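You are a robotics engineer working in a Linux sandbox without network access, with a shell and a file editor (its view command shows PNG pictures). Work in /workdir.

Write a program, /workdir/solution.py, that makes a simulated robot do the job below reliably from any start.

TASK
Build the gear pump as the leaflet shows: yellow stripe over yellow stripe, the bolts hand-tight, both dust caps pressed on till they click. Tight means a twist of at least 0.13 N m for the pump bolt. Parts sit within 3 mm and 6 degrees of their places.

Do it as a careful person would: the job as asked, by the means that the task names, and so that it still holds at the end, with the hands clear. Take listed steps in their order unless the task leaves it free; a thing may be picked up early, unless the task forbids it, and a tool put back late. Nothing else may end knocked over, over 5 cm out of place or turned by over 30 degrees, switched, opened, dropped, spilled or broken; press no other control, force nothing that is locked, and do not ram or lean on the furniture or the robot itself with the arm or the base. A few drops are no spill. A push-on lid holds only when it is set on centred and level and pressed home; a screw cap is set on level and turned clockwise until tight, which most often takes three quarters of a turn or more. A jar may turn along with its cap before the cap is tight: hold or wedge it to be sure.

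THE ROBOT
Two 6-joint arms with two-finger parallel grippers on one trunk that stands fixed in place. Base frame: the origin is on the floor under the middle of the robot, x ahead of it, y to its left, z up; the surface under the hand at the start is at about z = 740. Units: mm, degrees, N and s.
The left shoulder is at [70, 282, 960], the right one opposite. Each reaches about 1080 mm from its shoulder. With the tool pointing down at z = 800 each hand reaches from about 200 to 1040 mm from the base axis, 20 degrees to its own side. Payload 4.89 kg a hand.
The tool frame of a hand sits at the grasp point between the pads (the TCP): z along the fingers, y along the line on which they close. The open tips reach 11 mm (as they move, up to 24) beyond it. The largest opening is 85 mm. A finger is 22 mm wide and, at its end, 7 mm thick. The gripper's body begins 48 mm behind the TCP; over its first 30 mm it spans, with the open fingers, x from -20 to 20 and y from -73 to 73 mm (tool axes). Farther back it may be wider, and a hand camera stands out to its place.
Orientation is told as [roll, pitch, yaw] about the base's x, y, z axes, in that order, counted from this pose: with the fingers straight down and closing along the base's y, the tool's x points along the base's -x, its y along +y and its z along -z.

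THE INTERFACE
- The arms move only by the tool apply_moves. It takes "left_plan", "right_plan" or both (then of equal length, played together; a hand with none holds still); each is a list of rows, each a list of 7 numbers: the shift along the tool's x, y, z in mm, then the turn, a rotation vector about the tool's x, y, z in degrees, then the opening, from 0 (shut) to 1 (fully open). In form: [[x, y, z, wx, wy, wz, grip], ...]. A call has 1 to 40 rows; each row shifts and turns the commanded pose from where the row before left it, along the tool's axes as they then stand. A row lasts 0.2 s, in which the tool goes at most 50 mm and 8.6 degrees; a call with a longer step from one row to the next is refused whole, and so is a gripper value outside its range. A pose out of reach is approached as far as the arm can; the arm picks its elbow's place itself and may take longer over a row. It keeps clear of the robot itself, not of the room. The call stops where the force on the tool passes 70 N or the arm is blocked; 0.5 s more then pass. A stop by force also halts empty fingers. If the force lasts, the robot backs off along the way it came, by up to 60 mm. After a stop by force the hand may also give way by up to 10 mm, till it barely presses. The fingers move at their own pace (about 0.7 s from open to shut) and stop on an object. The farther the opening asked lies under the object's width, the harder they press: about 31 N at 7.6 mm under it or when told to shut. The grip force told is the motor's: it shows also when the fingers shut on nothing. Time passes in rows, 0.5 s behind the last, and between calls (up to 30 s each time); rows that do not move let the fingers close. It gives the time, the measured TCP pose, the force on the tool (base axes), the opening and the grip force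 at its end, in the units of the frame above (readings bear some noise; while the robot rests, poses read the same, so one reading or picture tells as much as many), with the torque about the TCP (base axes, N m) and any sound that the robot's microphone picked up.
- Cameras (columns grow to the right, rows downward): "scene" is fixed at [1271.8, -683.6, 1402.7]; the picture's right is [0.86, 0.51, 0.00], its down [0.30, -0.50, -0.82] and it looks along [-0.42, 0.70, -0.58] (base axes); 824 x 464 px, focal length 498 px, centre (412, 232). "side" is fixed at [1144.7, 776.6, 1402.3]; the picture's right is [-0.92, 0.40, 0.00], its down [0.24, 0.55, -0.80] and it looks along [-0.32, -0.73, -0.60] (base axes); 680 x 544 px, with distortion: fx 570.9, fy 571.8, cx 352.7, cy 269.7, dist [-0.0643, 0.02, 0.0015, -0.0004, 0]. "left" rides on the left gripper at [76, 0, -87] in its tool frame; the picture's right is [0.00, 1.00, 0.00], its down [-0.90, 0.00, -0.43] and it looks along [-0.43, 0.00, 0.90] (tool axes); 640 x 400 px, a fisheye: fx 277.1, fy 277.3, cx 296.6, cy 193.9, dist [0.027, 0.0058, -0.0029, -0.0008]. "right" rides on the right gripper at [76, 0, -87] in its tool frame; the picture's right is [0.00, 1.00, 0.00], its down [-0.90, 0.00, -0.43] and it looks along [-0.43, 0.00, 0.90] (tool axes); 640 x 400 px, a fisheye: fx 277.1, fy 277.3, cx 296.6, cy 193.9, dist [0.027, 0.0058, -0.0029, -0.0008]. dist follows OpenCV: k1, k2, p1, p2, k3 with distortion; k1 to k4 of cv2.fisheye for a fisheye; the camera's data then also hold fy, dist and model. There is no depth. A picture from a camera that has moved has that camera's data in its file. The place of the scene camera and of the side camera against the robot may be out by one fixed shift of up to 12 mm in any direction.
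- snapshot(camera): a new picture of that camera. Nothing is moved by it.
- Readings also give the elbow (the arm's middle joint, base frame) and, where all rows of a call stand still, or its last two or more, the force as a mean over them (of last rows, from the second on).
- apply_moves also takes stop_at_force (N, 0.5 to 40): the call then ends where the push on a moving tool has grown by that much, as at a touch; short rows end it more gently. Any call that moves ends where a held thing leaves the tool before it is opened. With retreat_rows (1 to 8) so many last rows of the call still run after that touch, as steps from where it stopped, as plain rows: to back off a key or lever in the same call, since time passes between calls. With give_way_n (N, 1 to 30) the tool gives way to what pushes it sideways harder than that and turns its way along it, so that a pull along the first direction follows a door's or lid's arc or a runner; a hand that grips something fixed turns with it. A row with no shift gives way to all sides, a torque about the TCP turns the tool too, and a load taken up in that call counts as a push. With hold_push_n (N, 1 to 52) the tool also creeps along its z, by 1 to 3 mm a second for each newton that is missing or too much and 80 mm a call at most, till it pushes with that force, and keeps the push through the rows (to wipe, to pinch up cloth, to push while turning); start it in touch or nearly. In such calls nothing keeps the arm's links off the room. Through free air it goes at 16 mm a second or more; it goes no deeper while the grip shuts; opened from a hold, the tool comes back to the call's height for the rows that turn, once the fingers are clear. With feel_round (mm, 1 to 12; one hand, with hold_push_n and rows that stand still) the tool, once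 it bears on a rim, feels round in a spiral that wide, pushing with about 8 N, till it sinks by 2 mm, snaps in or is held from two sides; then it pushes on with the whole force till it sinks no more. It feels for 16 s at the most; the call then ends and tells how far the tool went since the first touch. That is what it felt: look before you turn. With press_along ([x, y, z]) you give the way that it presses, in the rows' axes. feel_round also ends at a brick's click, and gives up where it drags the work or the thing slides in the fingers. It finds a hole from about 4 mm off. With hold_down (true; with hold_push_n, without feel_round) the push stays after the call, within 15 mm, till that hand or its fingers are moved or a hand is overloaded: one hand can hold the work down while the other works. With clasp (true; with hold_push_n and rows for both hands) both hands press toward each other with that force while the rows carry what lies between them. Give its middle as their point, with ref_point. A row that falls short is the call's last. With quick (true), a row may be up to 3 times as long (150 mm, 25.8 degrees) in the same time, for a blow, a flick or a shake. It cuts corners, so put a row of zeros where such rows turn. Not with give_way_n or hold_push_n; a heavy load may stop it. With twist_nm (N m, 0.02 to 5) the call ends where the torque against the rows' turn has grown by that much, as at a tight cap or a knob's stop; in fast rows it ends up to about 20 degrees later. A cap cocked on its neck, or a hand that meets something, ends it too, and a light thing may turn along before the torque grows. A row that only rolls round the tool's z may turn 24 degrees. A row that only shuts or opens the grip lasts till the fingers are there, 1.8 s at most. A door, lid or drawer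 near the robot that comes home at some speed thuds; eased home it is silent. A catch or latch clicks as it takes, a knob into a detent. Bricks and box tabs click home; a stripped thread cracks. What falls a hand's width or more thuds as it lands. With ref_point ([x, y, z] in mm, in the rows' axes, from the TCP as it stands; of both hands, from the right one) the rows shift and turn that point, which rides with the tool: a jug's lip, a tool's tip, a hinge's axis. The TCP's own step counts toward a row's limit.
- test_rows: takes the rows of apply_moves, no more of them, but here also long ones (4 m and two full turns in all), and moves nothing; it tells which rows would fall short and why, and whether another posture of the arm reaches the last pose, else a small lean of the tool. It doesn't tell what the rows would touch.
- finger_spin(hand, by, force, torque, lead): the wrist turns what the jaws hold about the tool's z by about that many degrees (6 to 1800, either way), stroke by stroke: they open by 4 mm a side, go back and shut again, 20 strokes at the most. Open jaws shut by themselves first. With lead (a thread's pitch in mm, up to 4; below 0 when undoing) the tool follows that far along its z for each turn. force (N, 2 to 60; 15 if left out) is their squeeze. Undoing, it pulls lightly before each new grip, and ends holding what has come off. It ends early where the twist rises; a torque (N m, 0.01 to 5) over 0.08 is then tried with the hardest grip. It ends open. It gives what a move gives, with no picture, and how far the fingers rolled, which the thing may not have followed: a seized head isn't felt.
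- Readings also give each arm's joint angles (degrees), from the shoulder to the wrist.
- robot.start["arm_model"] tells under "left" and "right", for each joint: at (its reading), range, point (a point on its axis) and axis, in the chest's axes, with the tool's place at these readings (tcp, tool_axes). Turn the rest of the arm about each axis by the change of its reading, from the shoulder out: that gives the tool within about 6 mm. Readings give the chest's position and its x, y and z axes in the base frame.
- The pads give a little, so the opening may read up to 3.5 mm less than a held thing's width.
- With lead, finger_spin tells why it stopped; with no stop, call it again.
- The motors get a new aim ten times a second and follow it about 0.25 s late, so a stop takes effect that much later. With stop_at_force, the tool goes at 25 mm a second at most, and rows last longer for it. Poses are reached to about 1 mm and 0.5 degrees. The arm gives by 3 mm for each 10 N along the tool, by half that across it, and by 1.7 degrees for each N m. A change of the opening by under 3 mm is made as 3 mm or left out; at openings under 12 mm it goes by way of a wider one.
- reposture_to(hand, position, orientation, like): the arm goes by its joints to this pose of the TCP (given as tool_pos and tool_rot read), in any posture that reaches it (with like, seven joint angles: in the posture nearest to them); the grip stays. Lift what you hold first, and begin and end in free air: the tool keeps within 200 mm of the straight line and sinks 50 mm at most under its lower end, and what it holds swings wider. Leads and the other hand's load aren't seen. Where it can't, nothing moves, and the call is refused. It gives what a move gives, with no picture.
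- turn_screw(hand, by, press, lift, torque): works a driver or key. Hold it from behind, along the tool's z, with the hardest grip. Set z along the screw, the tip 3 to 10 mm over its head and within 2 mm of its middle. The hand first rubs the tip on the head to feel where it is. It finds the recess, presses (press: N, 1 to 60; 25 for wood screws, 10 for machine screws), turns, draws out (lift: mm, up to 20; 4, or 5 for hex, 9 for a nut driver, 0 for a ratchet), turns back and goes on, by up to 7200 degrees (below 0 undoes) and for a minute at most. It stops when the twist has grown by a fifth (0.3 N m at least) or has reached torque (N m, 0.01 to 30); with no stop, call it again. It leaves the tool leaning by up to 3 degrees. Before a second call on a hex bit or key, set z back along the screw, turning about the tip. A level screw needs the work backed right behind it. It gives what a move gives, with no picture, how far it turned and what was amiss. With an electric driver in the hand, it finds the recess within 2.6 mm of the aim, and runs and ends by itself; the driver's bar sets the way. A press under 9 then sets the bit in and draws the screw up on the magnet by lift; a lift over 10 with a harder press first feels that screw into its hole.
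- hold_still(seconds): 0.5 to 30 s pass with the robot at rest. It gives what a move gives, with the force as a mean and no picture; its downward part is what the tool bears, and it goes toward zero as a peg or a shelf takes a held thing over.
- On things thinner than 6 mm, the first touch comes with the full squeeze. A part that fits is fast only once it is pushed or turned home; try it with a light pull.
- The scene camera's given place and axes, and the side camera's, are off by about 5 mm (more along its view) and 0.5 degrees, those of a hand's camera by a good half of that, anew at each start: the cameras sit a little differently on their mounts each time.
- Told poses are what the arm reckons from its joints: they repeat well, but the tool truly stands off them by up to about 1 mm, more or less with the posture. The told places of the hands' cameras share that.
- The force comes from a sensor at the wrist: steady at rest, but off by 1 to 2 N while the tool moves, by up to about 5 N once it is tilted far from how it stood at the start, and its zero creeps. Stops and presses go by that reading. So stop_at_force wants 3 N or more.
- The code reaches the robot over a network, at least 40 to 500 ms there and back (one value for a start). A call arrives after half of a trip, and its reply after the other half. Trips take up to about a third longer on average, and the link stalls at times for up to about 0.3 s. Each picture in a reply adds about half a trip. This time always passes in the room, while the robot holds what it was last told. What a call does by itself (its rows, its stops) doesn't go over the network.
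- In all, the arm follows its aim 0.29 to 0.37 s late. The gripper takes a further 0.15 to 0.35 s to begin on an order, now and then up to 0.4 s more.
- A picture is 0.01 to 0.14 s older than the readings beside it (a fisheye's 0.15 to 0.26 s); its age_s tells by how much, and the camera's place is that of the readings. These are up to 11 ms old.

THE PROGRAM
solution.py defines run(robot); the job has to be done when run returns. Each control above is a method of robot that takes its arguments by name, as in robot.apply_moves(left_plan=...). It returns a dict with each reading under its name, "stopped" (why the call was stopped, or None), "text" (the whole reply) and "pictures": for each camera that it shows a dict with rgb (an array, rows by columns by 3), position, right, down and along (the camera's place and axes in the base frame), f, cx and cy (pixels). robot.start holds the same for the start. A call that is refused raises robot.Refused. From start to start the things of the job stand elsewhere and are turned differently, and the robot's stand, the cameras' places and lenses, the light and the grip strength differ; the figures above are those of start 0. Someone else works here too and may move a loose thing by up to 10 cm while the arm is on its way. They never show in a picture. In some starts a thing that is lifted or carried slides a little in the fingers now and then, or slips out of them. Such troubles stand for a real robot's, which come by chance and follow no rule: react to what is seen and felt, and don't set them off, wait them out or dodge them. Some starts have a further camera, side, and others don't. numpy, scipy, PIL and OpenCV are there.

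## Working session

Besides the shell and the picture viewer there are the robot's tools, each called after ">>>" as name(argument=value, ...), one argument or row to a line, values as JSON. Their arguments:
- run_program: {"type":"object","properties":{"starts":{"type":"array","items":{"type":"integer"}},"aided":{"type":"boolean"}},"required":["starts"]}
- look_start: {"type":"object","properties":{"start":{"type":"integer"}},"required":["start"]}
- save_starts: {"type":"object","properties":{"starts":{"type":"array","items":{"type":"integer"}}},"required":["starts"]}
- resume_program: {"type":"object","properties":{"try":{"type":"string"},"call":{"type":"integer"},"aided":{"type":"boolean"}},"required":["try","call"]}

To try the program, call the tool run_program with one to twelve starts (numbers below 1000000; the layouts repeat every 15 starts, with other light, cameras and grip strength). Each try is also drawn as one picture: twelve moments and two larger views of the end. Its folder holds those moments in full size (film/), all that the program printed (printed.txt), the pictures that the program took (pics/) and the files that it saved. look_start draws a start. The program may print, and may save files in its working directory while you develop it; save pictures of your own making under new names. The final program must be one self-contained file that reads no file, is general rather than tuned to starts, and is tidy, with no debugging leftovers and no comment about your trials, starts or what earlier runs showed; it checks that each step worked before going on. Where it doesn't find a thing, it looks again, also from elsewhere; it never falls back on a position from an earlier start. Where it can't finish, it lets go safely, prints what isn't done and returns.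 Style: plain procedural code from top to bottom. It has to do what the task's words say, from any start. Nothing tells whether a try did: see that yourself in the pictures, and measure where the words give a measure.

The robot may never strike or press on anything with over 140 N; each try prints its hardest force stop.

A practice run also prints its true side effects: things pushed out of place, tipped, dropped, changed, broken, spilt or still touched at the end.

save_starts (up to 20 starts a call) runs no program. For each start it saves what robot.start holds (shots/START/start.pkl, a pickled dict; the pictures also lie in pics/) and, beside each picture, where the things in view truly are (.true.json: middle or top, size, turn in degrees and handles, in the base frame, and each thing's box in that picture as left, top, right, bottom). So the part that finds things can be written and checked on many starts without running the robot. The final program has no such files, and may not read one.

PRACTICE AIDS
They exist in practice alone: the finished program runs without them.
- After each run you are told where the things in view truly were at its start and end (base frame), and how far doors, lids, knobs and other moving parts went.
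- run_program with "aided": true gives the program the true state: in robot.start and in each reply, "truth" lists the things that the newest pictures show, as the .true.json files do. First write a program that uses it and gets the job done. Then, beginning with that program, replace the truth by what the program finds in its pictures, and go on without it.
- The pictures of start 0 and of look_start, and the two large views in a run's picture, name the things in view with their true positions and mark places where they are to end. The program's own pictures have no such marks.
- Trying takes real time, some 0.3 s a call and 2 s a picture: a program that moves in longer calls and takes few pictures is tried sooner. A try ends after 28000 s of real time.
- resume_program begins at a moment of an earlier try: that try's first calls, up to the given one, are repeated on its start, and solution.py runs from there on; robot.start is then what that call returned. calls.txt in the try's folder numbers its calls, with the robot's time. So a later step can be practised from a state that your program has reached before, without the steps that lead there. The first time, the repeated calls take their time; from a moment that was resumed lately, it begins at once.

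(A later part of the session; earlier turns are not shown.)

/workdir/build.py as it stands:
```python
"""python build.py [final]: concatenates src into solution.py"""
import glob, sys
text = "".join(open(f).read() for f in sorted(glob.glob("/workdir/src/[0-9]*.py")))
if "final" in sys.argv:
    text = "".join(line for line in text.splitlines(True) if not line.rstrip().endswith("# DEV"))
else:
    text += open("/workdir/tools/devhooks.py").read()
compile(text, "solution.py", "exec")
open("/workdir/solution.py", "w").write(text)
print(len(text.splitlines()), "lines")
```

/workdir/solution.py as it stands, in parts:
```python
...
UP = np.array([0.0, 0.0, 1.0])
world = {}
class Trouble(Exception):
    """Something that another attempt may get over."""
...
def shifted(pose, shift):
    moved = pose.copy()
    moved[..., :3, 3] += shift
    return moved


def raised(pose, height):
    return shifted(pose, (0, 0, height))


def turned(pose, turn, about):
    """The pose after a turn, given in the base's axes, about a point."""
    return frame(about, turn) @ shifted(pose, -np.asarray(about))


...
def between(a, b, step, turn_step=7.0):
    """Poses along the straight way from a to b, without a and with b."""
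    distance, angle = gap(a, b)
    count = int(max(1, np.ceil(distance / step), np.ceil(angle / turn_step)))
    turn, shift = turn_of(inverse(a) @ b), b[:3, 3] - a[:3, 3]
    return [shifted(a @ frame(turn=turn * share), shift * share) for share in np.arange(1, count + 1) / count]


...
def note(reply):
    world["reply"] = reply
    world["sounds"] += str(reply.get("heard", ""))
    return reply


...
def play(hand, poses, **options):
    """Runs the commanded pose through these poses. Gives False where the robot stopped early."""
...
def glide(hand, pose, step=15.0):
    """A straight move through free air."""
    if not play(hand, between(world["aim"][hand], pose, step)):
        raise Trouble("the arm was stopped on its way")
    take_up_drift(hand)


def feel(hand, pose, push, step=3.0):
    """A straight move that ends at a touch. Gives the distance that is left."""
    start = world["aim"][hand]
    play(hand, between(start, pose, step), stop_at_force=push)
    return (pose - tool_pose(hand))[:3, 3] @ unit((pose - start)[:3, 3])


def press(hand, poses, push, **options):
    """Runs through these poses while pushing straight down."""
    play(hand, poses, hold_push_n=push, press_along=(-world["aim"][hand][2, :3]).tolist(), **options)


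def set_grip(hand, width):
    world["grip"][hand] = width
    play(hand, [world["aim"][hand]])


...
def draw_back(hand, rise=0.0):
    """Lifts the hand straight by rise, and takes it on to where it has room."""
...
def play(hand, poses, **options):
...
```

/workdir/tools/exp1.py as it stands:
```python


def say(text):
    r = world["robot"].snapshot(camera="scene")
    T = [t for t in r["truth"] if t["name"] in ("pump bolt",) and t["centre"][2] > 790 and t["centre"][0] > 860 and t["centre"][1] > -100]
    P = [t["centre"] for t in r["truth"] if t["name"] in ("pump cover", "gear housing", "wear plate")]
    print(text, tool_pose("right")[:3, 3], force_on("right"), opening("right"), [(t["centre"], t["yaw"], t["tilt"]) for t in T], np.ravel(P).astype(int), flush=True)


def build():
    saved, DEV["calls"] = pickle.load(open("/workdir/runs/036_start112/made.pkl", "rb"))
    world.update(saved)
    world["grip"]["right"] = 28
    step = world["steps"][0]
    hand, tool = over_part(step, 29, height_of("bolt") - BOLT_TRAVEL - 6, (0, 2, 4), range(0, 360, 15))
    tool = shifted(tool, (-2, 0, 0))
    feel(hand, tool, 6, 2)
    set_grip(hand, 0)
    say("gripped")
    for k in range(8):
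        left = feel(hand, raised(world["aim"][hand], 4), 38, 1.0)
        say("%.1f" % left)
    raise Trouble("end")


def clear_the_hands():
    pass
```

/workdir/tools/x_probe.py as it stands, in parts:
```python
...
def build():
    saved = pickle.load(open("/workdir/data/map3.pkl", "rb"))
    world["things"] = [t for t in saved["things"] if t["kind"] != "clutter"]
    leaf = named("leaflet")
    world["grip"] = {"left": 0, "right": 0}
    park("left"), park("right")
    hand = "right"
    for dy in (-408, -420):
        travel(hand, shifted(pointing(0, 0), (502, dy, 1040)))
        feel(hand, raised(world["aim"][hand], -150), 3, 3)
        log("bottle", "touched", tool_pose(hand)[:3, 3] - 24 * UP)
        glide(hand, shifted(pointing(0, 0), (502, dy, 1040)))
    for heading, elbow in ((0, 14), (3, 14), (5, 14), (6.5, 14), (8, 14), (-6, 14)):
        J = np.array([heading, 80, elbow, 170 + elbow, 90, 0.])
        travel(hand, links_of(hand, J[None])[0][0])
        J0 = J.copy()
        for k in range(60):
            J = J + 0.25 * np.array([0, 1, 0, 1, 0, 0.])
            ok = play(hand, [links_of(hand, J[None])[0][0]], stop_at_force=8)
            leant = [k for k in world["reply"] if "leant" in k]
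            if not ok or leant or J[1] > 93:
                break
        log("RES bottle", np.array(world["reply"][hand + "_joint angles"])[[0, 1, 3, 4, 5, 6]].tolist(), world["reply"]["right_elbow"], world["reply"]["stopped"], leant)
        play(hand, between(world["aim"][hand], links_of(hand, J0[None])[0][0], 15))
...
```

>>> resume_program(
  try="036_start112",
  call=544,
  aided=true,
)

```text
start 112: the program ran to its end; ended at 1354 s after 20 calls; force stops 0; side effects: none; picture: runs/041_start112/film.png
truly, at the start (base frame, mm): bronze bushing middle [659.0, -215.0, 750.0], turned -32.0 degrees; bronze bushing middle [752.0, -165.0, 750.0], turned -18.0 degrees; bronze bushing middle [691.0, -161.0, 750.0], turned 4.0 degrees; bronze bushing middle [863.0, -234.0, 750.0], turned 175.0 degrees; dowel pin middle [750.0, -281.0, 799.0], turned 90.0 degrees; dowel pin middle [750.0, -241.0, 799.0], turned 90.0 degrees; drive gear middle [917.0, -183.0, 790.0], turned 29.0 degrees; idler gear middle [750.0, -331.0, 813.0], turned 90.0 degrees; wear plate middle [839.0, -389.0, 753.0], turned 86.0 degrees; gear housing middle [981.0, 2.0, 751.0], turned 139.0 degrees; pump cover middle [903.0, 193.0, 761.0], turned -59.0 degrees; blue dust cap middle [925.0, 101.0, 749.0], turned -111.0 degrees; red dust cap middle [688.0, 150.0, 749.0], turned -18.0 degrees; pump bolt middle [938.0, -268.0, 747.0], turned -5.0 degrees; pump bolt middle [782.0, -60.0, 747.0], turned 124.0 degrees; pump bolt middle [689.0, -66.0, 747.0], turned 57.0 degrees
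truly, at the end (base frame, mm): wear plate middle [859.0, -100.0, 806.0], turned 90.0 degrees; gear housing middle [861.0, -100.0, 822.0], turned 89.0 degrees; pump cover middle [861.0, -100.0, 854.0], turned 89.0 degrees; blue dust cap middle [925.0, 101.0, 749.0], turned -111.0 degrees; red dust cap middle [688.0, 150.0, 749.0], turned -18.0 degrees; pump bolt middle [882.0, -57.0, 841.0], turned -165.0 degrees; pump bolt middle [782.0, -60.0, 747.0], turned 124.0 degrees; pump bolt middle [879.0, -142.0, 834.0], turned -110.0 degrees; pump bolt middle [841.0, -58.0, 834.0], turned 165.0 degrees; brake cleaner can middle [500.0, 400.0, 839.0], turned 91.0 degrees; roofing nail box middle [500.0, 500.0, 774.0], turned 100.0 degrees; leaflet middle [521.0, -122.0, 873.0], turned 91.0 degrees; oil filter middle [600.0, 800.0, 780.0], turned 91.0 degrees
gripped [877.9 -58.2 889.6] [ 0.5 -1.5 -0.5] 19.7 [([882.0, -57.0, 841.0], -164.0, 8)] [ 859 -100  806  861 -100  822  861 -100  854]
4.1 [877.9 -58.2 889.6] [ -1.4  -0.5 -10.3] 19.7 [([882.0, -57.0, 841.0], -164.0, 8)] [ 859 -100  806  861 -100  822  861 -100  854]
8.0 [878.  -58.2 889.7] [ -2.4  -0.4 -21.2] 19.7 [([882.0, -57.0, 841.0], -164.0, 8)] [ 859 -100  806  861 -100  822  861 -100  854]
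6.0 [878.5 -58.  895.7] [ -0.8   3.2 -19.8] 16.8 [([882.0, -57.0, 841.0], -165.0, 8)] [ 859 -100  806  861 -100  822  861 -100  854]
6.6 [878.5 -58.1 899.1] [ -1.2   3.  -20.8] 16.8 [([882.0, -57.0, 841.0], -165.0, 8)] [ 859 -100  806  861 -100  822  861 -100  854]
8.5 [878.5 -57.9 901.2] [ -0.1   3.  -24.5] 16.8 [([882.0, -57.0, 841.0], -165.0, 8)] [ 859 -100  806  861 -100  822  861 -100  854]
-0.9 [878.2 -58.  914.6] [-0.4  0.  -0.7] 0.0 [([882.0, -57.0, 841.0], -165.0, 8)] [ 859 -100  806  861 -100  822  861 -100  854]
0.1 [878.5 -58.  918.5] [ 0.1 -0.3 -1.2] 0.0 [([882.0, -57.0, 841.0], -165.0, 8)] [ 859 -100  806  861 -100  822  861 -100  854]
0.5 [878.4 -57.9 922.1] [-0.1  0.3 -1.3] 0.0 [([882.0, -57.0, 841.0], -165.0, 8)] [ 859 -100  806  861 -100  822  861 -100  854]
Stopped: end
Not done: bolt, bolt, red cap, blue cap
```

```bash
cd /workdir && python - <<'E'
s=open('tools/exp1.py').read()
a=s.index('    for k in range(8):'); b=s.index('    raise Trouble("end")')
s=s[:a]+'''    home = world["aim"][hand]
    for ang in (10, 20, 30, 0):
        play(hand, between(world["aim"][hand], turned(home, ang * UP, home[:3, 3]), 2, 3))
        say("roll %d %s" % (ang, world["reply"]["right_moment"]))
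    for shift in ((4, 0, 0), (7, 0, 0), (-4, 0, 0), (0, 5, 0), (0, -5, 0), (0, 0, 0)):
        play(hand, between(world["aim"][hand], shifted(home, shift), 1))
        say("push %s" % (shift,))
    set_grip(hand, 29)
    glide(hand, raised(home, 20), 4)
    set_grip(hand, 0)
    feel(hand, home, 38, 2)
    say("pressed")
    press(hand, [world["aim"][hand]] * 8, 52)
    say("pressed")
    glide(hand, raised(home, 20), 4)
    set_grip(hand, 29)
    feel(hand, home, 6, 2)
    reply = note(world["robot"].finger_spin(hand=hand, by=-240, force=60, torque=2, lead=-0.1))
    say(str((reply["stopped"], reply["fingers rolled"])))
'''+s[b:]
open('tools/exp1.py','w').write(s)
E
python build.py && cat tools/exp1.py >> solution.py
```

```text
2398 lines
```

>>> resume_program(
  try="036_start112",
  call=544,
  aided=true,
)

```text
start 112: the program ran to its end; ended at 1405 s after 36 calls; force stops 0; side effects: gp bolt3 is still touched; picture: runs/042_start112/film.png
truly, at the start (base frame, mm): bronze bushing middle [659.0, -215.0, 750.0], turned -32.0 degrees; bronze bushing middle [752.0, -165.0, 750.0], turned -18.0 degrees; bronze bushing middle [691.0, -161.0, 750.0], turned 4.0 degrees; bronze bushing middle [863.0, -234.0, 750.0], turned 175.0 degrees; dowel pin middle [750.0, -281.0, 799.0], turned 90.0 degrees; dowel pin middle [750.0, -241.0, 799.0], turned 90.0 degrees; drive gear middle [917.0, -183.0, 790.0], turned 29.0 degrees; idler gear middle [750.0, -331.0, 813.0], turned 90.0 degrees; wear plate middle [839.0, -389.0, 753.0], turned 86.0 degrees; gear housing middle [981.0, 2.0, 751.0], turned 139.0 degrees; pump cover middle [903.0, 193.0, 761.0], turned -59.0 degrees; blue dust cap middle [925.0, 101.0, 749.0], turned -111.0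 degrees; red dust cap middle [688.0, 150.0, 749.0], turned -18.0 degrees; pump bolt middle [938.0, -268.0, 747.0], turned -5.0 degrees; pump bolt middle [782.0, -60.0, 747.0], turned 124.0 degrees; pump bolt middle [689.0, -66.0, 747.0], turned 57.0 degrees
truly, at the end (base frame, mm): wear plate middle [859.0, -100.0, 806.0], turned 90.0 degrees; gear housing middle [861.0, -99.0, 822.0], turned 90.0 degrees; pump cover middle [861.0, -99.0, 854.0], turned 90.0 degrees; blue dust cap middle [925.0, 101.0, 749.0], turned -111.0 degrees; red dust cap middle [688.0, 150.0, 749.0], turned -18.0 degrees; pump bolt middle [882.0, -57.0, 841.0], turned -164.0 degrees; pump bolt middle [782.0, -60.0, 747.0], turned 124.0 degrees; pump bolt middle [879.0, -142.0, 834.0], turned -109.0 degrees; pump bolt middle [841.0, -58.0, 834.0], turned 165.0 degrees; brake cleaner can middle [500.0, 400.0, 839.0], turned 91.0 degrees; roofing nail box middle [500.0, 500.0, 774.0], turned 100.0 degrees; leaflet middle [521.0, -122.0, 873.0], turned 91.0 degrees; oil filter middle [600.0, 800.0, 780.0], turned 91.0 degrees
gripped [877.9 -58.2 889.6] [ 0.5 -1.  -0.6] 19.7 [([882.0, -57.0, 841.0], -164.0, 8)] [ 859 -100  806  861 -100  822  861 -100  854]
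roll 10 [0.0, -0.05, -0.11] [878.  -58.7 889.7] [-0.5 -0.4 -0.7] 19.7 [([882.0, -57.0, 841.0], -161.0, 8)] [ 859 -100  806  861  -99  822  861 -100  854]
roll 20 [-0.26, -0.11, -0.16] [877.3 -59.1 889.4] [-4.9 -0.8 -0.7] 19.7 [([882.0, -57.0, 841.0], -160.0, 8)] [ 859 -100  806  861  -99  822  861 -100  854]
roll 30 [-0.35, -0.13, -0.16] [877.1 -59.2 889.1] [-4.9 -1.7 -1.6] 20.0 [([882.0, -57.0, 841.0], -160.0, 8)] [ 859 -100  806  861  -99  822  861 -100  854]
roll 0 [-0.07, -0.04, 0.13] [877.7 -58.1 889.1] [-1.1  0.3 -1.9] 19.7 [([882.0, -57.0, 841.0], -170.0, 8)] [ 859 -100  806  861  -99  822  861 -100  854]
push (4, 0, 0) [878.  -58.1 889.1] [-11.4  -0.4  -0.7] 19.7 [([882.0, -57.0, 841.0], -169.0, 8)] [ 859 -100  806  861 -100  822  861 -100  854]
push (7, 0, 0) [878.3 -58.2 889. ] [-20.3  -2.5  -0.7] 19.7 [([882.0, -57.0, 841.0], -168.0, 8)] [ 859 -100  806  861 -100  822  861 -100  854]
push (-4, 0, 0) [877.9 -58.3 889.1] [12.9  3.5 -1.9] 19.7 [([882.0, -57.0, 841.0], -167.0, 8)] [ 859 -100  806  861 -100  822  860 -100  854]
push (0, 5, 0) [878.3 -57.9 889.1] [ -0.7 -10.3  -0.5] 19.7 [([882.0, -57.0, 841.0], -167.0, 8)] [ 859 -100  806  860 -100  822  860 -100  854]
push (0, -5, 0) [878.1 -58.5 889. ] [ 6.3 13.5 -1.6] 19.7 [([882.0, -58.0, 841.0], -167.0, 8)] [ 859 -100  806  860 -100  822  860 -100  854]
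push (0, 0, 0) [878.2 -58.3 889. ] [ 1.4  2.3 -1.9] 19.7 [([882.0, -58.0, 841.0], -167.0, 8)] [ 859 -100  806  860 -100  822  860 -100  854]
pressed [877.1 -58.4 903.5] [-4.7 -1.4 23.1] 0.0 [([882.0, -58.0, 841.0], -166.0, 8)] [ 859 -100  806  860 -100  822  860 -100  854]
pressed [876.8 -58.3 902.7] [-12.4  -4.3  51.9] 0.0 [([882.0, -58.0, 840.0], -165.0, 8)] [ 859 -100  806  860 -100  822  860 -100  854]
(None, -240.0) [878.3 -57.9 885.8] [ 0.6  0.  -0.8] 28.7 [([882.0, -57.0, 841.0], -164.0, 8)] [ 859 -100  806  861  -99  822  861  -99  854]
Stopped: end
Not done: bolt, bolt, red cap, blue cap
```

```bash
cd /workdir && python - <<'E'
s=open('tools/exp1.py').read()
a=s.index('    world["grip"]["right"] = 28'); b=s.index('    raise Trouble("end")')
s=s[:a]+'''    hand = "right"
    world["grip"]["right"] = 0
    say("start")
    set_grip(hand, 28)
    say("open")
    world["robot"].hold_still(seconds=1)
    say("later")
    draw_back(hand)
    say("back")
'''+s[b:]
open('tools/exp1.py','w').write(s)
E
python build.py && cat tools/exp1.py >> solution.py
```

```text
2398 lines
```

>>> resume_program(
  try="036_start112",
  call=542,
  aided=true,
)

```text
start 112: the program ran to its end; ended at 1337 s after 7 calls; force stops 0; side effects: none; picture: runs/043_start112/film.png
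truly, at the start (base frame, mm): bronze bushing middle [659.0, -215.0, 750.0], turned -32.0 degrees; bronze bushing middle [752.0, -165.0, 750.0], turned -18.0 degrees; bronze bushing middle [691.0, -161.0, 750.0], turned 4.0 degrees; bronze bushing middle [863.0, -234.0, 750.0], turned 175.0 degrees; dowel pin middle [750.0, -281.0, 799.0], turned 90.0 degrees; dowel pin middle [750.0, -241.0, 799.0], turned 90.0 degrees; drive gear middle [917.0, -183.0, 790.0], turned 29.0 degrees; idler gear middle [750.0, -331.0, 813.0], turned 90.0 degrees; wear plate middle [839.0, -389.0, 753.0], turned 86.0 degrees; gear housing middle [981.0, 2.0, 751.0], turned 139.0 degrees; pump cover middle [903.0, 193.0, 761.0], turned -59.0 degrees; blue dust cap middle [925.0, 101.0, 749.0], turned -111.0 degrees; red dust cap middle [688.0, 150.0, 749.0], turned -18.0 degrees; pump bolt middle [938.0, -268.0, 747.0], turned -5.0 degrees; pump bolt middle [782.0, -60.0, 747.0], turned 124.0 degrees; pump bolt middle [689.0, -66.0, 747.0], turned 57.0 degrees
truly, at the end (base frame, mm): wear plate middle [860.0, -99.0, 806.0], turned 90.0 degrees; gear housing middle [860.0, -100.0, 821.0], turned 90.0 degrees; pump cover middle [860.0, -100.0, 854.0], turned 90.0 degrees; blue dust cap middle [925.0, 101.0, 749.0], turned -111.0 degrees; red dust cap middle [688.0, 150.0, 749.0], turned -18.0 degrees; pump bolt middle [879.0, -58.0, 840.0], turned -165.0 degrees; pump bolt middle [782.0, -60.0, 747.0], turned 124.0 degrees; pump bolt middle [879.0, -142.0, 834.0], turned -111.0 degrees; pump bolt middle [841.0, -58.0, 834.0], turned 156.0 degrees; brake cleaner can middle [500.0, 400.0, 839.0], turned 91.0 degrees; roofing nail box middle [500.0, 500.0, 774.0], turned 100.0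 degrees; leaflet middle [521.0, -122.0, 873.0], turned 91.0 degrees; oil filter middle [600.0, 800.0, 780.0], turned 91.0 degrees
start [860.6 -58.6 886.5] [0.  2.1 1.4] 9.3 [([879.0, -58.0, 868.0], -169.0, 0)] [ 860  -99  806  860 -100  821  860 -100  854]
open [860.6 -58.6 886.6] [0.4 1.9 2.1] 28.1 [([879.0, -58.0, 840.0], -165.0, 0)] [ 860  -99  806  860 -100  821  860 -100  854]
later [860.6 -58.6 886.6] [0.4 1.9 2.1] 28.1 [([879.0, -58.0, 840.0], -165.0, 0)] [ 860  -99  806  860 -100  821  860 -100  854]
back [860.4 -58.5 922.7] [0.6 0.9 1.7] 28.1 [([879.0, -58.0, 840.0], -165.0, 0)] [ 860  -99  806  860 -100  821  860 -100  854]
Stopped: end
Not done: bolt, bolt, red cap, blue cap
```

```bash
cd /workdir; ls; cat dev.json; wc -l src/*.py
```

```text
build.py
data
dev.json
old
pics
runs
shots
solution.py
src
src_027
src_030
src_031
src_032
src_034
src_036
start0
tools
view
{}
    24 src/00_head.py
    83 src/05_kit.py
   162 src/10_geometry.py
   177 src/15_arm.py
   170 src/20_motion.py
   166 src/30_camera.py
   117 src/35_finding.py
   366 src/40_survey.py
   387 src/50_grips.py
   352 src/60_handling.py
   178 src/70_run.py
  2182 total
```

```bash
cd /workdir; cat src/60_handling.py
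```

```text
# ---------------------------------------------------------------- taking and leaving

def pose_like(thing, wanted):
    """Of the poses that put a part where it is, the one most like the wanted one."""
    if thing["way"] != "lying" and thing["kind"] not in PLATES:
        return shifted(wanted, (thing["pose"] - wanted)[:3, 3])
    poses = same_poses(thing["kind"], thing["way"], thing["pose"])
    return poses[np.argmin(gap(poses, wanted)[1])]


def draw_back(hand, rise=0.0):
    """Lifts the hand straight by rise, and takes it on to where it has room."""
    start, balls, things = raised(world["aim"][hand], rise), carried_balls(hand), obstacles(hand)
    ways = unit(np.vstack([UP, UP - start[:3, 2], -start[:3, 2], UP + ring(1, 8), 0.12 * UP + ring(1, 12)]))
    reaches = np.arange(0, 61, 4.0)
    poses = np.array([shifted(start, reach * way) for way in ways for reach in reaches])
    joints = joints_for(hand, poses)
    able, joints = within_ranges(joints).reshape(len(ways), -1), np.nan_to_num(joints)
    room = room_at(hand, joints, balls, things).reshape(-1, *able.shape)
    able &= (room >= np.minimum(room[..., :1] - 0.4, 3)).all(0)
    able[:, 0] = True
    shut_room = room_at(hand, joints, balls if world["held"] else hand_balls(0), things).min(0).reshape(able.shape)
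    merit = np.minimum(np.minimum(room.min(0), shut_room), 18) - 0.03 * reaches + 2 * ways[:, 2:]
    goal = poses[np.argmax(np.where(np.cumprod(able, 1), merit, -np.inf))]
    if not play(hand, between(world["aim"][hand], start, 4) + between(start, goal, 5), stop_at_force=16):
        raise Trouble("the hand is caught")
    take_up_drift(hand)


def holds(hand, width):
    return -3.5 < opening(hand) - width < 2.5 and opening(hand) > world["grip"][hand] + 1.5


def close_in(thing, plan):
    """Brings the open fingers round a part, looking twice. Gives False where it has moved too far for the plan."""
    hand, grip = plan["hand"], plan["grip"]
    world["grip"][hand] = grip["open"]
    travel(hand, plan["from"] @ grip["tool"] @ frame((0, 0, -STAND_OFF)))
    for back, nearer in ((STAND_OFF, 22), (22, 0)):
        if not spot(thing, look(hand)) and back == STAND_OFF and not thing.get("confirmed"):
            log("   not seen", middle_of(thing), true_near(thing))  # DEV
            search_near(thing)
            return False
        pose = pose_like(thing, plan["from"])
        tool, (distance, angle) = pose @ grip["tool"], gap(pose, plan["from"])
        log("   close in", back, thing["way"], middle_of(thing), "moved %.1f %.1f" % (distance, angle), true_near(thing))  # DEV
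        blocked = np.isinf(strain(hand, tool[None], grip["open"], obstacles(hand, thing)))
        if distance > 6 or angle > 12 or blocked:
            if back < STAND_OFF:
                draw_back(hand)
            return False
        lined_up = tool @ frame((0, 0, 4 - back))
        if not play(hand, between(world["aim"][hand], lined_up, 4, 2) + between(lined_up, tool @ frame((0, 0, -nearer)), 4), stop_at_force=6):
            log("   stopped at", (inverse(tool) @ tool_pose(hand))[:3, 3])  # DEV
            if gap(tool_pose(hand), tool)[0] > 3:
                raise Trouble("something is in the fingers' way")
            play(hand, [raised(world["aim"][hand], 1)])
    return True


def pick(thing, plan):
    """Takes a part up and notes how it sits in the fingers. Gives False where the plan has to be made anew."""
    hand, grip = plan["hand"], plan["grip"]
    if not close_in(thing, plan):
        return False
    set_grip(hand, grip["width"] - 4 if thing["kind"] in CAPS else 0)
    log("   gripped", opening(hand), force_on(hand))  # DEV
    if not holds(hand, grip["width"]):
        if thing.get("confirmed") and opening(hand) < world["grip"][hand] + 2:
            world["ruled out"].append(dict(thing))
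        set_grip(hand, grip["open"])
        draw_back(hand)
        search_near(thing)
        raise Trouble("the fingers missed the " + thing["kind"])
    pose, share = fit_resting(thing, [look(hand)], others(thing), 0.7, spans=(3, 2, 1.5))
    log("   fit gripped", (inverse(tool_pose(hand)) @ (pose - thing["pose"]))[:3, 3], "share %.2f" % share)  # DEV
    if share > 0.5:
        thing["pose"] = pose
    place = pose_like(thing, plan["from"])
    slip = inverse(tool_pose(hand)) @ place @ grip["tool"]
    log("   slip", slip[:3, 3], turn_of(slip))  # DEV
    seat = frame(slip[:3, 3] * (1, 0, 1), turn_of(slip) * (0, 1, 0)) @ inverse(grip["tool"])
    rise = thing["sunk"] + 5 if thing["sunk"] else 3
    world["held"] = {"thing": thing, "pose": seat, "grip": grip, "from": place, "mouth": place[2, 3] + rise}
    draw_back(hand, rise)
    return True


def check_hold(hand):
    """Makes sure that the part is still held, and follows it where it has slid in the fingers."""
    held, view = world["held"], look(hand)
    if not holds(hand, held["grip"]["width"]):
        raise Trouble("the " + held["thing"]["kind"] + " has left the fingers")
    tool, pinch = tool_pose(hand), (0, 0, tip_reach(held["grip"]["width"]) - 8)
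    down = -tool[2, :3] * (1, 0, 1)

    def seat_for(numbers):
        return shifted(turned(held["pose"], (0, numbers[3], 0), pinch), numbers[0] * down + (numbers[1], numbers[4], numbers[2]))

    def fit_for(spread, spans):
        return fit_edges(held["thing"], lambda numbers: [(view, tool @ seat_for(numbers))], spread, spans)

    numbers, share = fit_for((0.5, 0.15, 0.15, 0.4, 0.3), (2.5, 2, 1.5))
    wide, wide_share = fit_for((4, 2, 2, 4, 0.3), (10, 7, 5, 3, 2, 1.5))
    log("   in hand", numbers, "%.2f" % share, "wide", wide, "%.2f" % wide_share, "width", opening(hand))  # DEV
    keep_view(view, held["thing"], tool @ seat_for(numbers), "held")  # DEV
    log_true(held["thing"], tool, held["pose"])  # DEV
    if wide_share > max(share + 0.2, 0.55):
        numbers, share = wide, wide_share
    if share > 0.5:
        held["pose"] = seat_for(numbers * (1, 1, 1, 1, 0))


def swing(thing, plan):
    """Pinches a lying part askew, so that it swings round, and lets go of it again."""
    if close_in(thing, plan):
        set_grip(plan["hand"], 0)
        thing["pose"] = pose_like(thing, plan["from"]) @ plan["grip"]["swing"]
        set_grip(plan["hand"], plan["grip"]["open"])
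        draw_back(plan["hand"])
        search_near(thing)


def shove_from(thing, plan):
    """Takes the shut fingers near their start. Gives that pose, or None where the part has moved since the plan was made."""
    hand, before = plan["hand"], thing["pose"]
    world["grip"][hand] = 0
    travel(hand, plan["tool"] @ frame((0, 0, -STAND_OFF)))
    if not spot(thing, look(hand)) and not thing.get("confirmed"):
        search_near(thing)
        return None
    distance, angle = gap(pose_like(thing, before), before)
    log("   shove: moved %.1f %.1f" % (distance, angle), true_near(thing))  # DEV
    return plan["tool"] if distance < 3.5 and angle < 10 else None


def drag(thing, plan):
    """Draws a part over the bench under the shut fingertips."""
    hand, tool = plan["hand"], shove_from(thing, plan)
    if tool is not None:
        feel(hand, raised(tool, 6) @ frame((0, 0, -4)), 6)
        if abs(feel(hand, raised(world["aim"][hand], -16), 4, 1.5) - 7) > 5:
            raise Trouble("the fingertips missed the " + thing["kind"])
        start = world["aim"][hand]
        press(hand, [start] * 8 + between(start, shifted(start, plan["shift"]), 4), 9)
        thing["pose"] = shifted(thing["pose"], (tool_pose(hand) - start)[:3, 3] * (1, 1, 0))
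        draw_back(hand, 10)
        search_near(thing)


def sweep(thing, plan):
    """Pushes a part over the bench ahead of the shut fingertips."""
    hand, tool = plan["hand"], shove_from(thing, plan)
    if tool is not None:
        if feel(hand, tool, 5) > 3:
            raise Trouble("something is in the fingers' way")
        start = raised(world["aim"][hand], 0.5)
        left = feel(hand, shifted(start, plan["shift"]), 9)
        thing["pose"] = shifted(plan["to"], -left * unit(plan["shift"]))
        feel(hand, shifted(world["aim"][hand], -6 * unit(plan["shift"])), 9)
        draw_back(hand)
        search_near(thing)


def slide_leaflet(_, plan):
    """Pushes the leaflet's stand along with the shut fingertips, and looks where it has come to."""
    hand, back, (foot, leaflet) = plan["hand"], -15 * unit(plan["shift"]), named("leaflet", "leaflet foot")
    world["grip"][hand] = 0
    travel(hand, shifted(plan["tool"], back))
    feel(hand, shifted(plan["tool"], plan["shift"]), 20)
    glide(hand, shifted(plan["tool"], back), 6)
    views = looks_at(carry(plan["tool"], (0, 0, tip_reach(0))), 170, 2)
    fits = [fit_resting(dict(leaflet, pose=shifted(leaflet["pose"], share * plan["shift"])), views, others(leaflet), 4, spans=(8, 6, 4, 3, 2))
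            for share in (1, 0.5, 0)]
    log("   slid", [((one[0] - leaflet["pose"])[:3, 3], "%.2f" % one[1]) for one in fits])  # DEV
    leaflet["pose"] = max(fits, key=lambda one: one[1])[0]
    foot["pose"] = leaflet["pose"] @ inverse(frame(*LEAFLET_ON_FOOT))


def let_go(hand, pose, width):
    thing, world["held"] = world["held"]["thing"], None
    thing["pose"] = pose
    set_grip(hand, width)
    draw_back(hand)


def set_down(hand, pose, rise=0.0):
    """Sets the held part down in this pose; rise is the depth of the hole that it goes into."""
    held = world["held"]
    travel(hand, raised(pose, rise + 12) @ inverse(held["pose"]))
    if not work_in(hand, pose, 8 if rise < 10 else 4, 4):
        raise Trouble("the " + held["thing"]["kind"] + " could not be set down")
    let_go(hand, pose, held["grip"]["open"])


def fetch(thing, plan):
    """Takes a part to another rest on the bench. One that may topple there is looked at anew; a cap's ends look alike, and keep their sides."""
    if pick(thing, plan):
        set_down(plan["hand"], plan["to"])
        unsteady = plan["way"] != thing["way"] or "gear" in thing["kind"]
        thing.update(make_rest(plan["way"]), pose=plan["rest"], confirmed=False)
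        found = unsteady and search_near(thing)
        if found and found["kind"] in CAPS and found["pose"][:3, 2] @ plan["rest"][:3, 2] < 0 and found["way"] == "lying" == plan["way"]:
            found["pose"] = end_for_end(found)


# ---------------------------------------------------------------- fitting

def force_on(hand):
    return np.array(world["reply"][hand + "_wrist_force"])


def circle(hand, radius, about):
    """One round under a light push, with a slight twist about a point."""
    centre = raised(world["aim"][hand], -2.2)
    rounds = zip(ring(radius, 10), ring(0.4 * radius, 5).tolist() * 2)
    poses = [shifted(turned(centre, twist[1] * UP, about), shift) for shift, twist in rounds]
    play(hand, [centre, *poses, poses[0], centre, raised(centre, 2.2)])


def work_in(hand, goal, slack, beyond):
    """Lowers the held part to a pose under a light push, and feels for the way wherever it catches."""
    held, tries, level, hanging = world["held"], 0, np.inf, force_on(hand)
    kind, tool = held["thing"]["kind"], raised(goal, -beyond) @ inverse(held["pose"])
    while tries < 5:
        glide(hand, shifted(tool, (world["aim"][hand] - tool)[2, 3] * UP), 1.5)
        left = feel(hand, tool, 5, 1.0 if kind in PLATES else 1.6) - beyond
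        log("   felt left %.1f" % left, "force", force_on(hand) - hanging, "moment", np.array(world["reply"][hand + "_moment"]), "off", (tool_pose(hand) - tool)[:2, 3], world["reply"]["stopped"])  # DEV
        if not holds(hand, held["grip"]["width"]):
            raise Trouble("the " + kind + " has left the fingers")
        if left < slack:
            return True
        tries, level = 0 if left < level - 2 else tries + 1, min(level, left)
        about = carry(tool @ held["pose"], (0, 0, 0))
        if kind == "drive gear" and abs(left - 22) < 5:
            glide(hand, raised(world["aim"][hand], 3))
            tool = turned(tool, (9, -18, 27, -36, 13, 9)[tries] * UP, about)
        elif kind not in PLATES and tries in (0, 2):
            press(hand, [world["aim"][hand]] * 2, 9, feel_round=3 + tries)
            log("   feel_round", (tool_pose(hand) - tool)[:3, 3], {k: v for k, v in world["reply"].items() if not k.startswith(("left", "right", "chest", "text", "pictures", "truth"))})  # DEV
            if (tool_pose(hand) - tool)[2, 3] - beyond < left - 2:
                tool = shifted(tool, (tool_pose(hand) - tool)[:3, 3] * (1, 1, 0))
                if (tool_pose(hand) - tool)[2, 3] - beyond < slack:
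                    return True
            else:
                glide(hand, raised(world["aim"][hand], 4))
        else:
            circle(hand, 0.8 + 0.45 * tries, about)
            side = (force_on(hand) - hanging) * (1, 1, 0)
            log("   circle", (tool_pose(hand) - tool)[:3, 3], force_on(hand) - hanging)  # DEV
            tool = shifted(tool, np.clip(side / 6, -0.6, 0.6))
    return False


def fit(thing, plan):
    """Takes a part to its place in the pump, works it in and lets go."""
    if not pick(thing, plan):
        return
    hand, held, step, seat = plan["hand"], world["held"], plan["step"], plan["to"]
    rise, lift = step[2] - step[1][2], release_lift(step, plan["grip"])
    travel(hand, raised(seat, rise + 13) @ inverse(held["pose"]))
    held["mouth"] = seat[2, 3] + rise + 8
    for _ in range(3):
        check_hold(hand)
        feel(hand, raised(seat, rise + 5) @ inverse(held["pose"]), 8, 4)
        take_up_drift(hand)
        if work_in(hand, raised(seat, lift), 2.5 if lift else 6, 0 if lift else 3):
            thing.update(make_rest("upright", seat[2, 3]), fitted=step)
            return let_go(hand, seat, plan["grip"]["release"])
        feel(hand, raised(seat, rise + 13) @ inverse(held["pose"]), 16)
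    raise Trouble("the " + step[0] + " does not go in")


def over_part(step, width, low, tilts, yaws, leads=0.0):
    """Takes the handier hand, with this opening, over a fitted part. Gives it, and its pose with the tips at low."""
    choices = []
    for hand in SIDE:
        places = [(seat_pose(hand, step) @ flat(0, 0, 0, yaw), tilt) for yaw in yaws for tilt in both_ways(*tilts)]
        poses = np.array([tips_at(place, tilt, low + 12, width, leads * np.sign(tilt)) for place, tilt in places])
        extra = np.array([abs(tilt) / 10 for _, tilt in places])
        if step[0] == "bolt":
            extra = 5 * extra + np.nan_to_num(joints_for(hand, poses)[:, 5] / 60) ** 2
        pose, cost = easiest(hand, poses, width, extra)
        choices.append((cost + 1.2 * (hand != world["busy"]), hand, pose))
    cost, hand, pose = min(choices)
    if np.isinf(cost):
        raise Trouble("the " + step[0] + " is out of reach")
    world["grip"][hand] = width
    travel(hand, pose)
    return hand, raised(pose, -12)


def touch_top(step):
    """Feels how far over its due height a fitted part's top stands, and rubs it down where it is caught."""
    kind = step[0]
    top = PIECES[kind][0]["half"][2] * 2 if kind in PLATES else height_of(kind)
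    width, yaws = (48, (0, 180)) if kind in PLATES else (15 * (kind == "bushing"), range(0, 360, 15))
    hand, tool = over_part(step, width, top, (0, 3, 6, 9, 14), yaws, 8.0)
    for radius in (1.0, 1.8, 2.5, 0):
        over = feel(hand, raised(tool, -10), 5, 1.6) - 10
        log("   touch", hand, "over %.1f" % over)  # DEV
        if over < 2.2 or not radius:
            return hand, tool, over
        circle(hand, radius, tool[:3, 3])


def follow_cover(thing):
    """Measures how the cover sits within its play. Gives whether its stripe lies over the base's."""
    hand, seat = world["busy"], seat_pose(world["busy"], STEPS[10])
    views = looks_at(carry(seat, (0, 0, 28)), 75, 1, [hand])
    pose, share = fit_resting(dict(thing, pose=seat), views, others(thing), 1.0, 0.3, (4, 3, 2, 1.5))
    keep_view(views[0], thing, pose, "cover")  # DEV
    shift = inverse(seat) @ pose
    log("   cover", shift[:3, 3], turn_of(shift), "share %.2f" % share)  # DEV
    if share > 0.5:
        world["cover shift"] = flat(*shift[:2, 3], 0, yaw_of(shift))
    right, wrong = (evidence(dict(thing, pose=seat @ flat(0, 0, 0, yaw)), views, []) for yaw in (0, 180))
    log("   cover stripe %.2f %.2f" % (right, wrong))  # DEV
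    return wrong < right + 0.1


def tighten(step):
    """Turns a bolt that stands in its hole till the twist rises. The fingertips stay level with its head's last place."""
    hand, tool = over_part(step, 29, height_of("bolt") - BOLT_TRAVEL - 6, (0, 2, 4), range(0, 360, 15))
    log("   spin tilt %.1f" % np.degrees(np.arccos(-tool[2, 2])), joints_for(hand, tool))  # DEV
    stopped = None
    for _ in range(6):
        if "twist" not in str(stopped):
            set_grip(hand, 29)
            glide(hand, raised(tool, max((tool_pose(hand) - tool)[2, 3], 2)), 4)
            if feel(hand, tool, 6, 2) > 2:
                raise Trouble("the fingers do not get round the bolt")
            reply = note(world["robot"].finger_spin(hand=hand, by=600, torque=0.3, lead=0.1))
            world["aim"][hand], world["grip"][hand], stopped = tool_pose(hand), opening(hand), reply["stopped"]
            log("   spin", (tool_pose(hand) - tool)[:3, 3], opening(hand), reply[hand + "_moment"], {k: v for k, v in reply.items() if not k.startswith(("left", "right", "chest", "text", "pictures", "truth"))})  # DEV
    set_grip(hand, 29)
    draw_back(hand, 10)
    return "twist" in str(stopped)


def press_home(hand, tool):
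    """Presses on a cap, harder and harder, till it snaps."""
    for push in (25, 38, 52):
        if "snap" not in world["sounds"]:
            if push < 40:
                feel(hand, raised(tool, -25), push, 1.5)
            else:
                press(hand, [world["aim"][hand]] * 10, push)
            log("   pressed", push, (tool_pose(hand) - tool)[2, 3], force_on(hand), world["sounds"])  # DEV
    return "snap" in world["sounds"]
```

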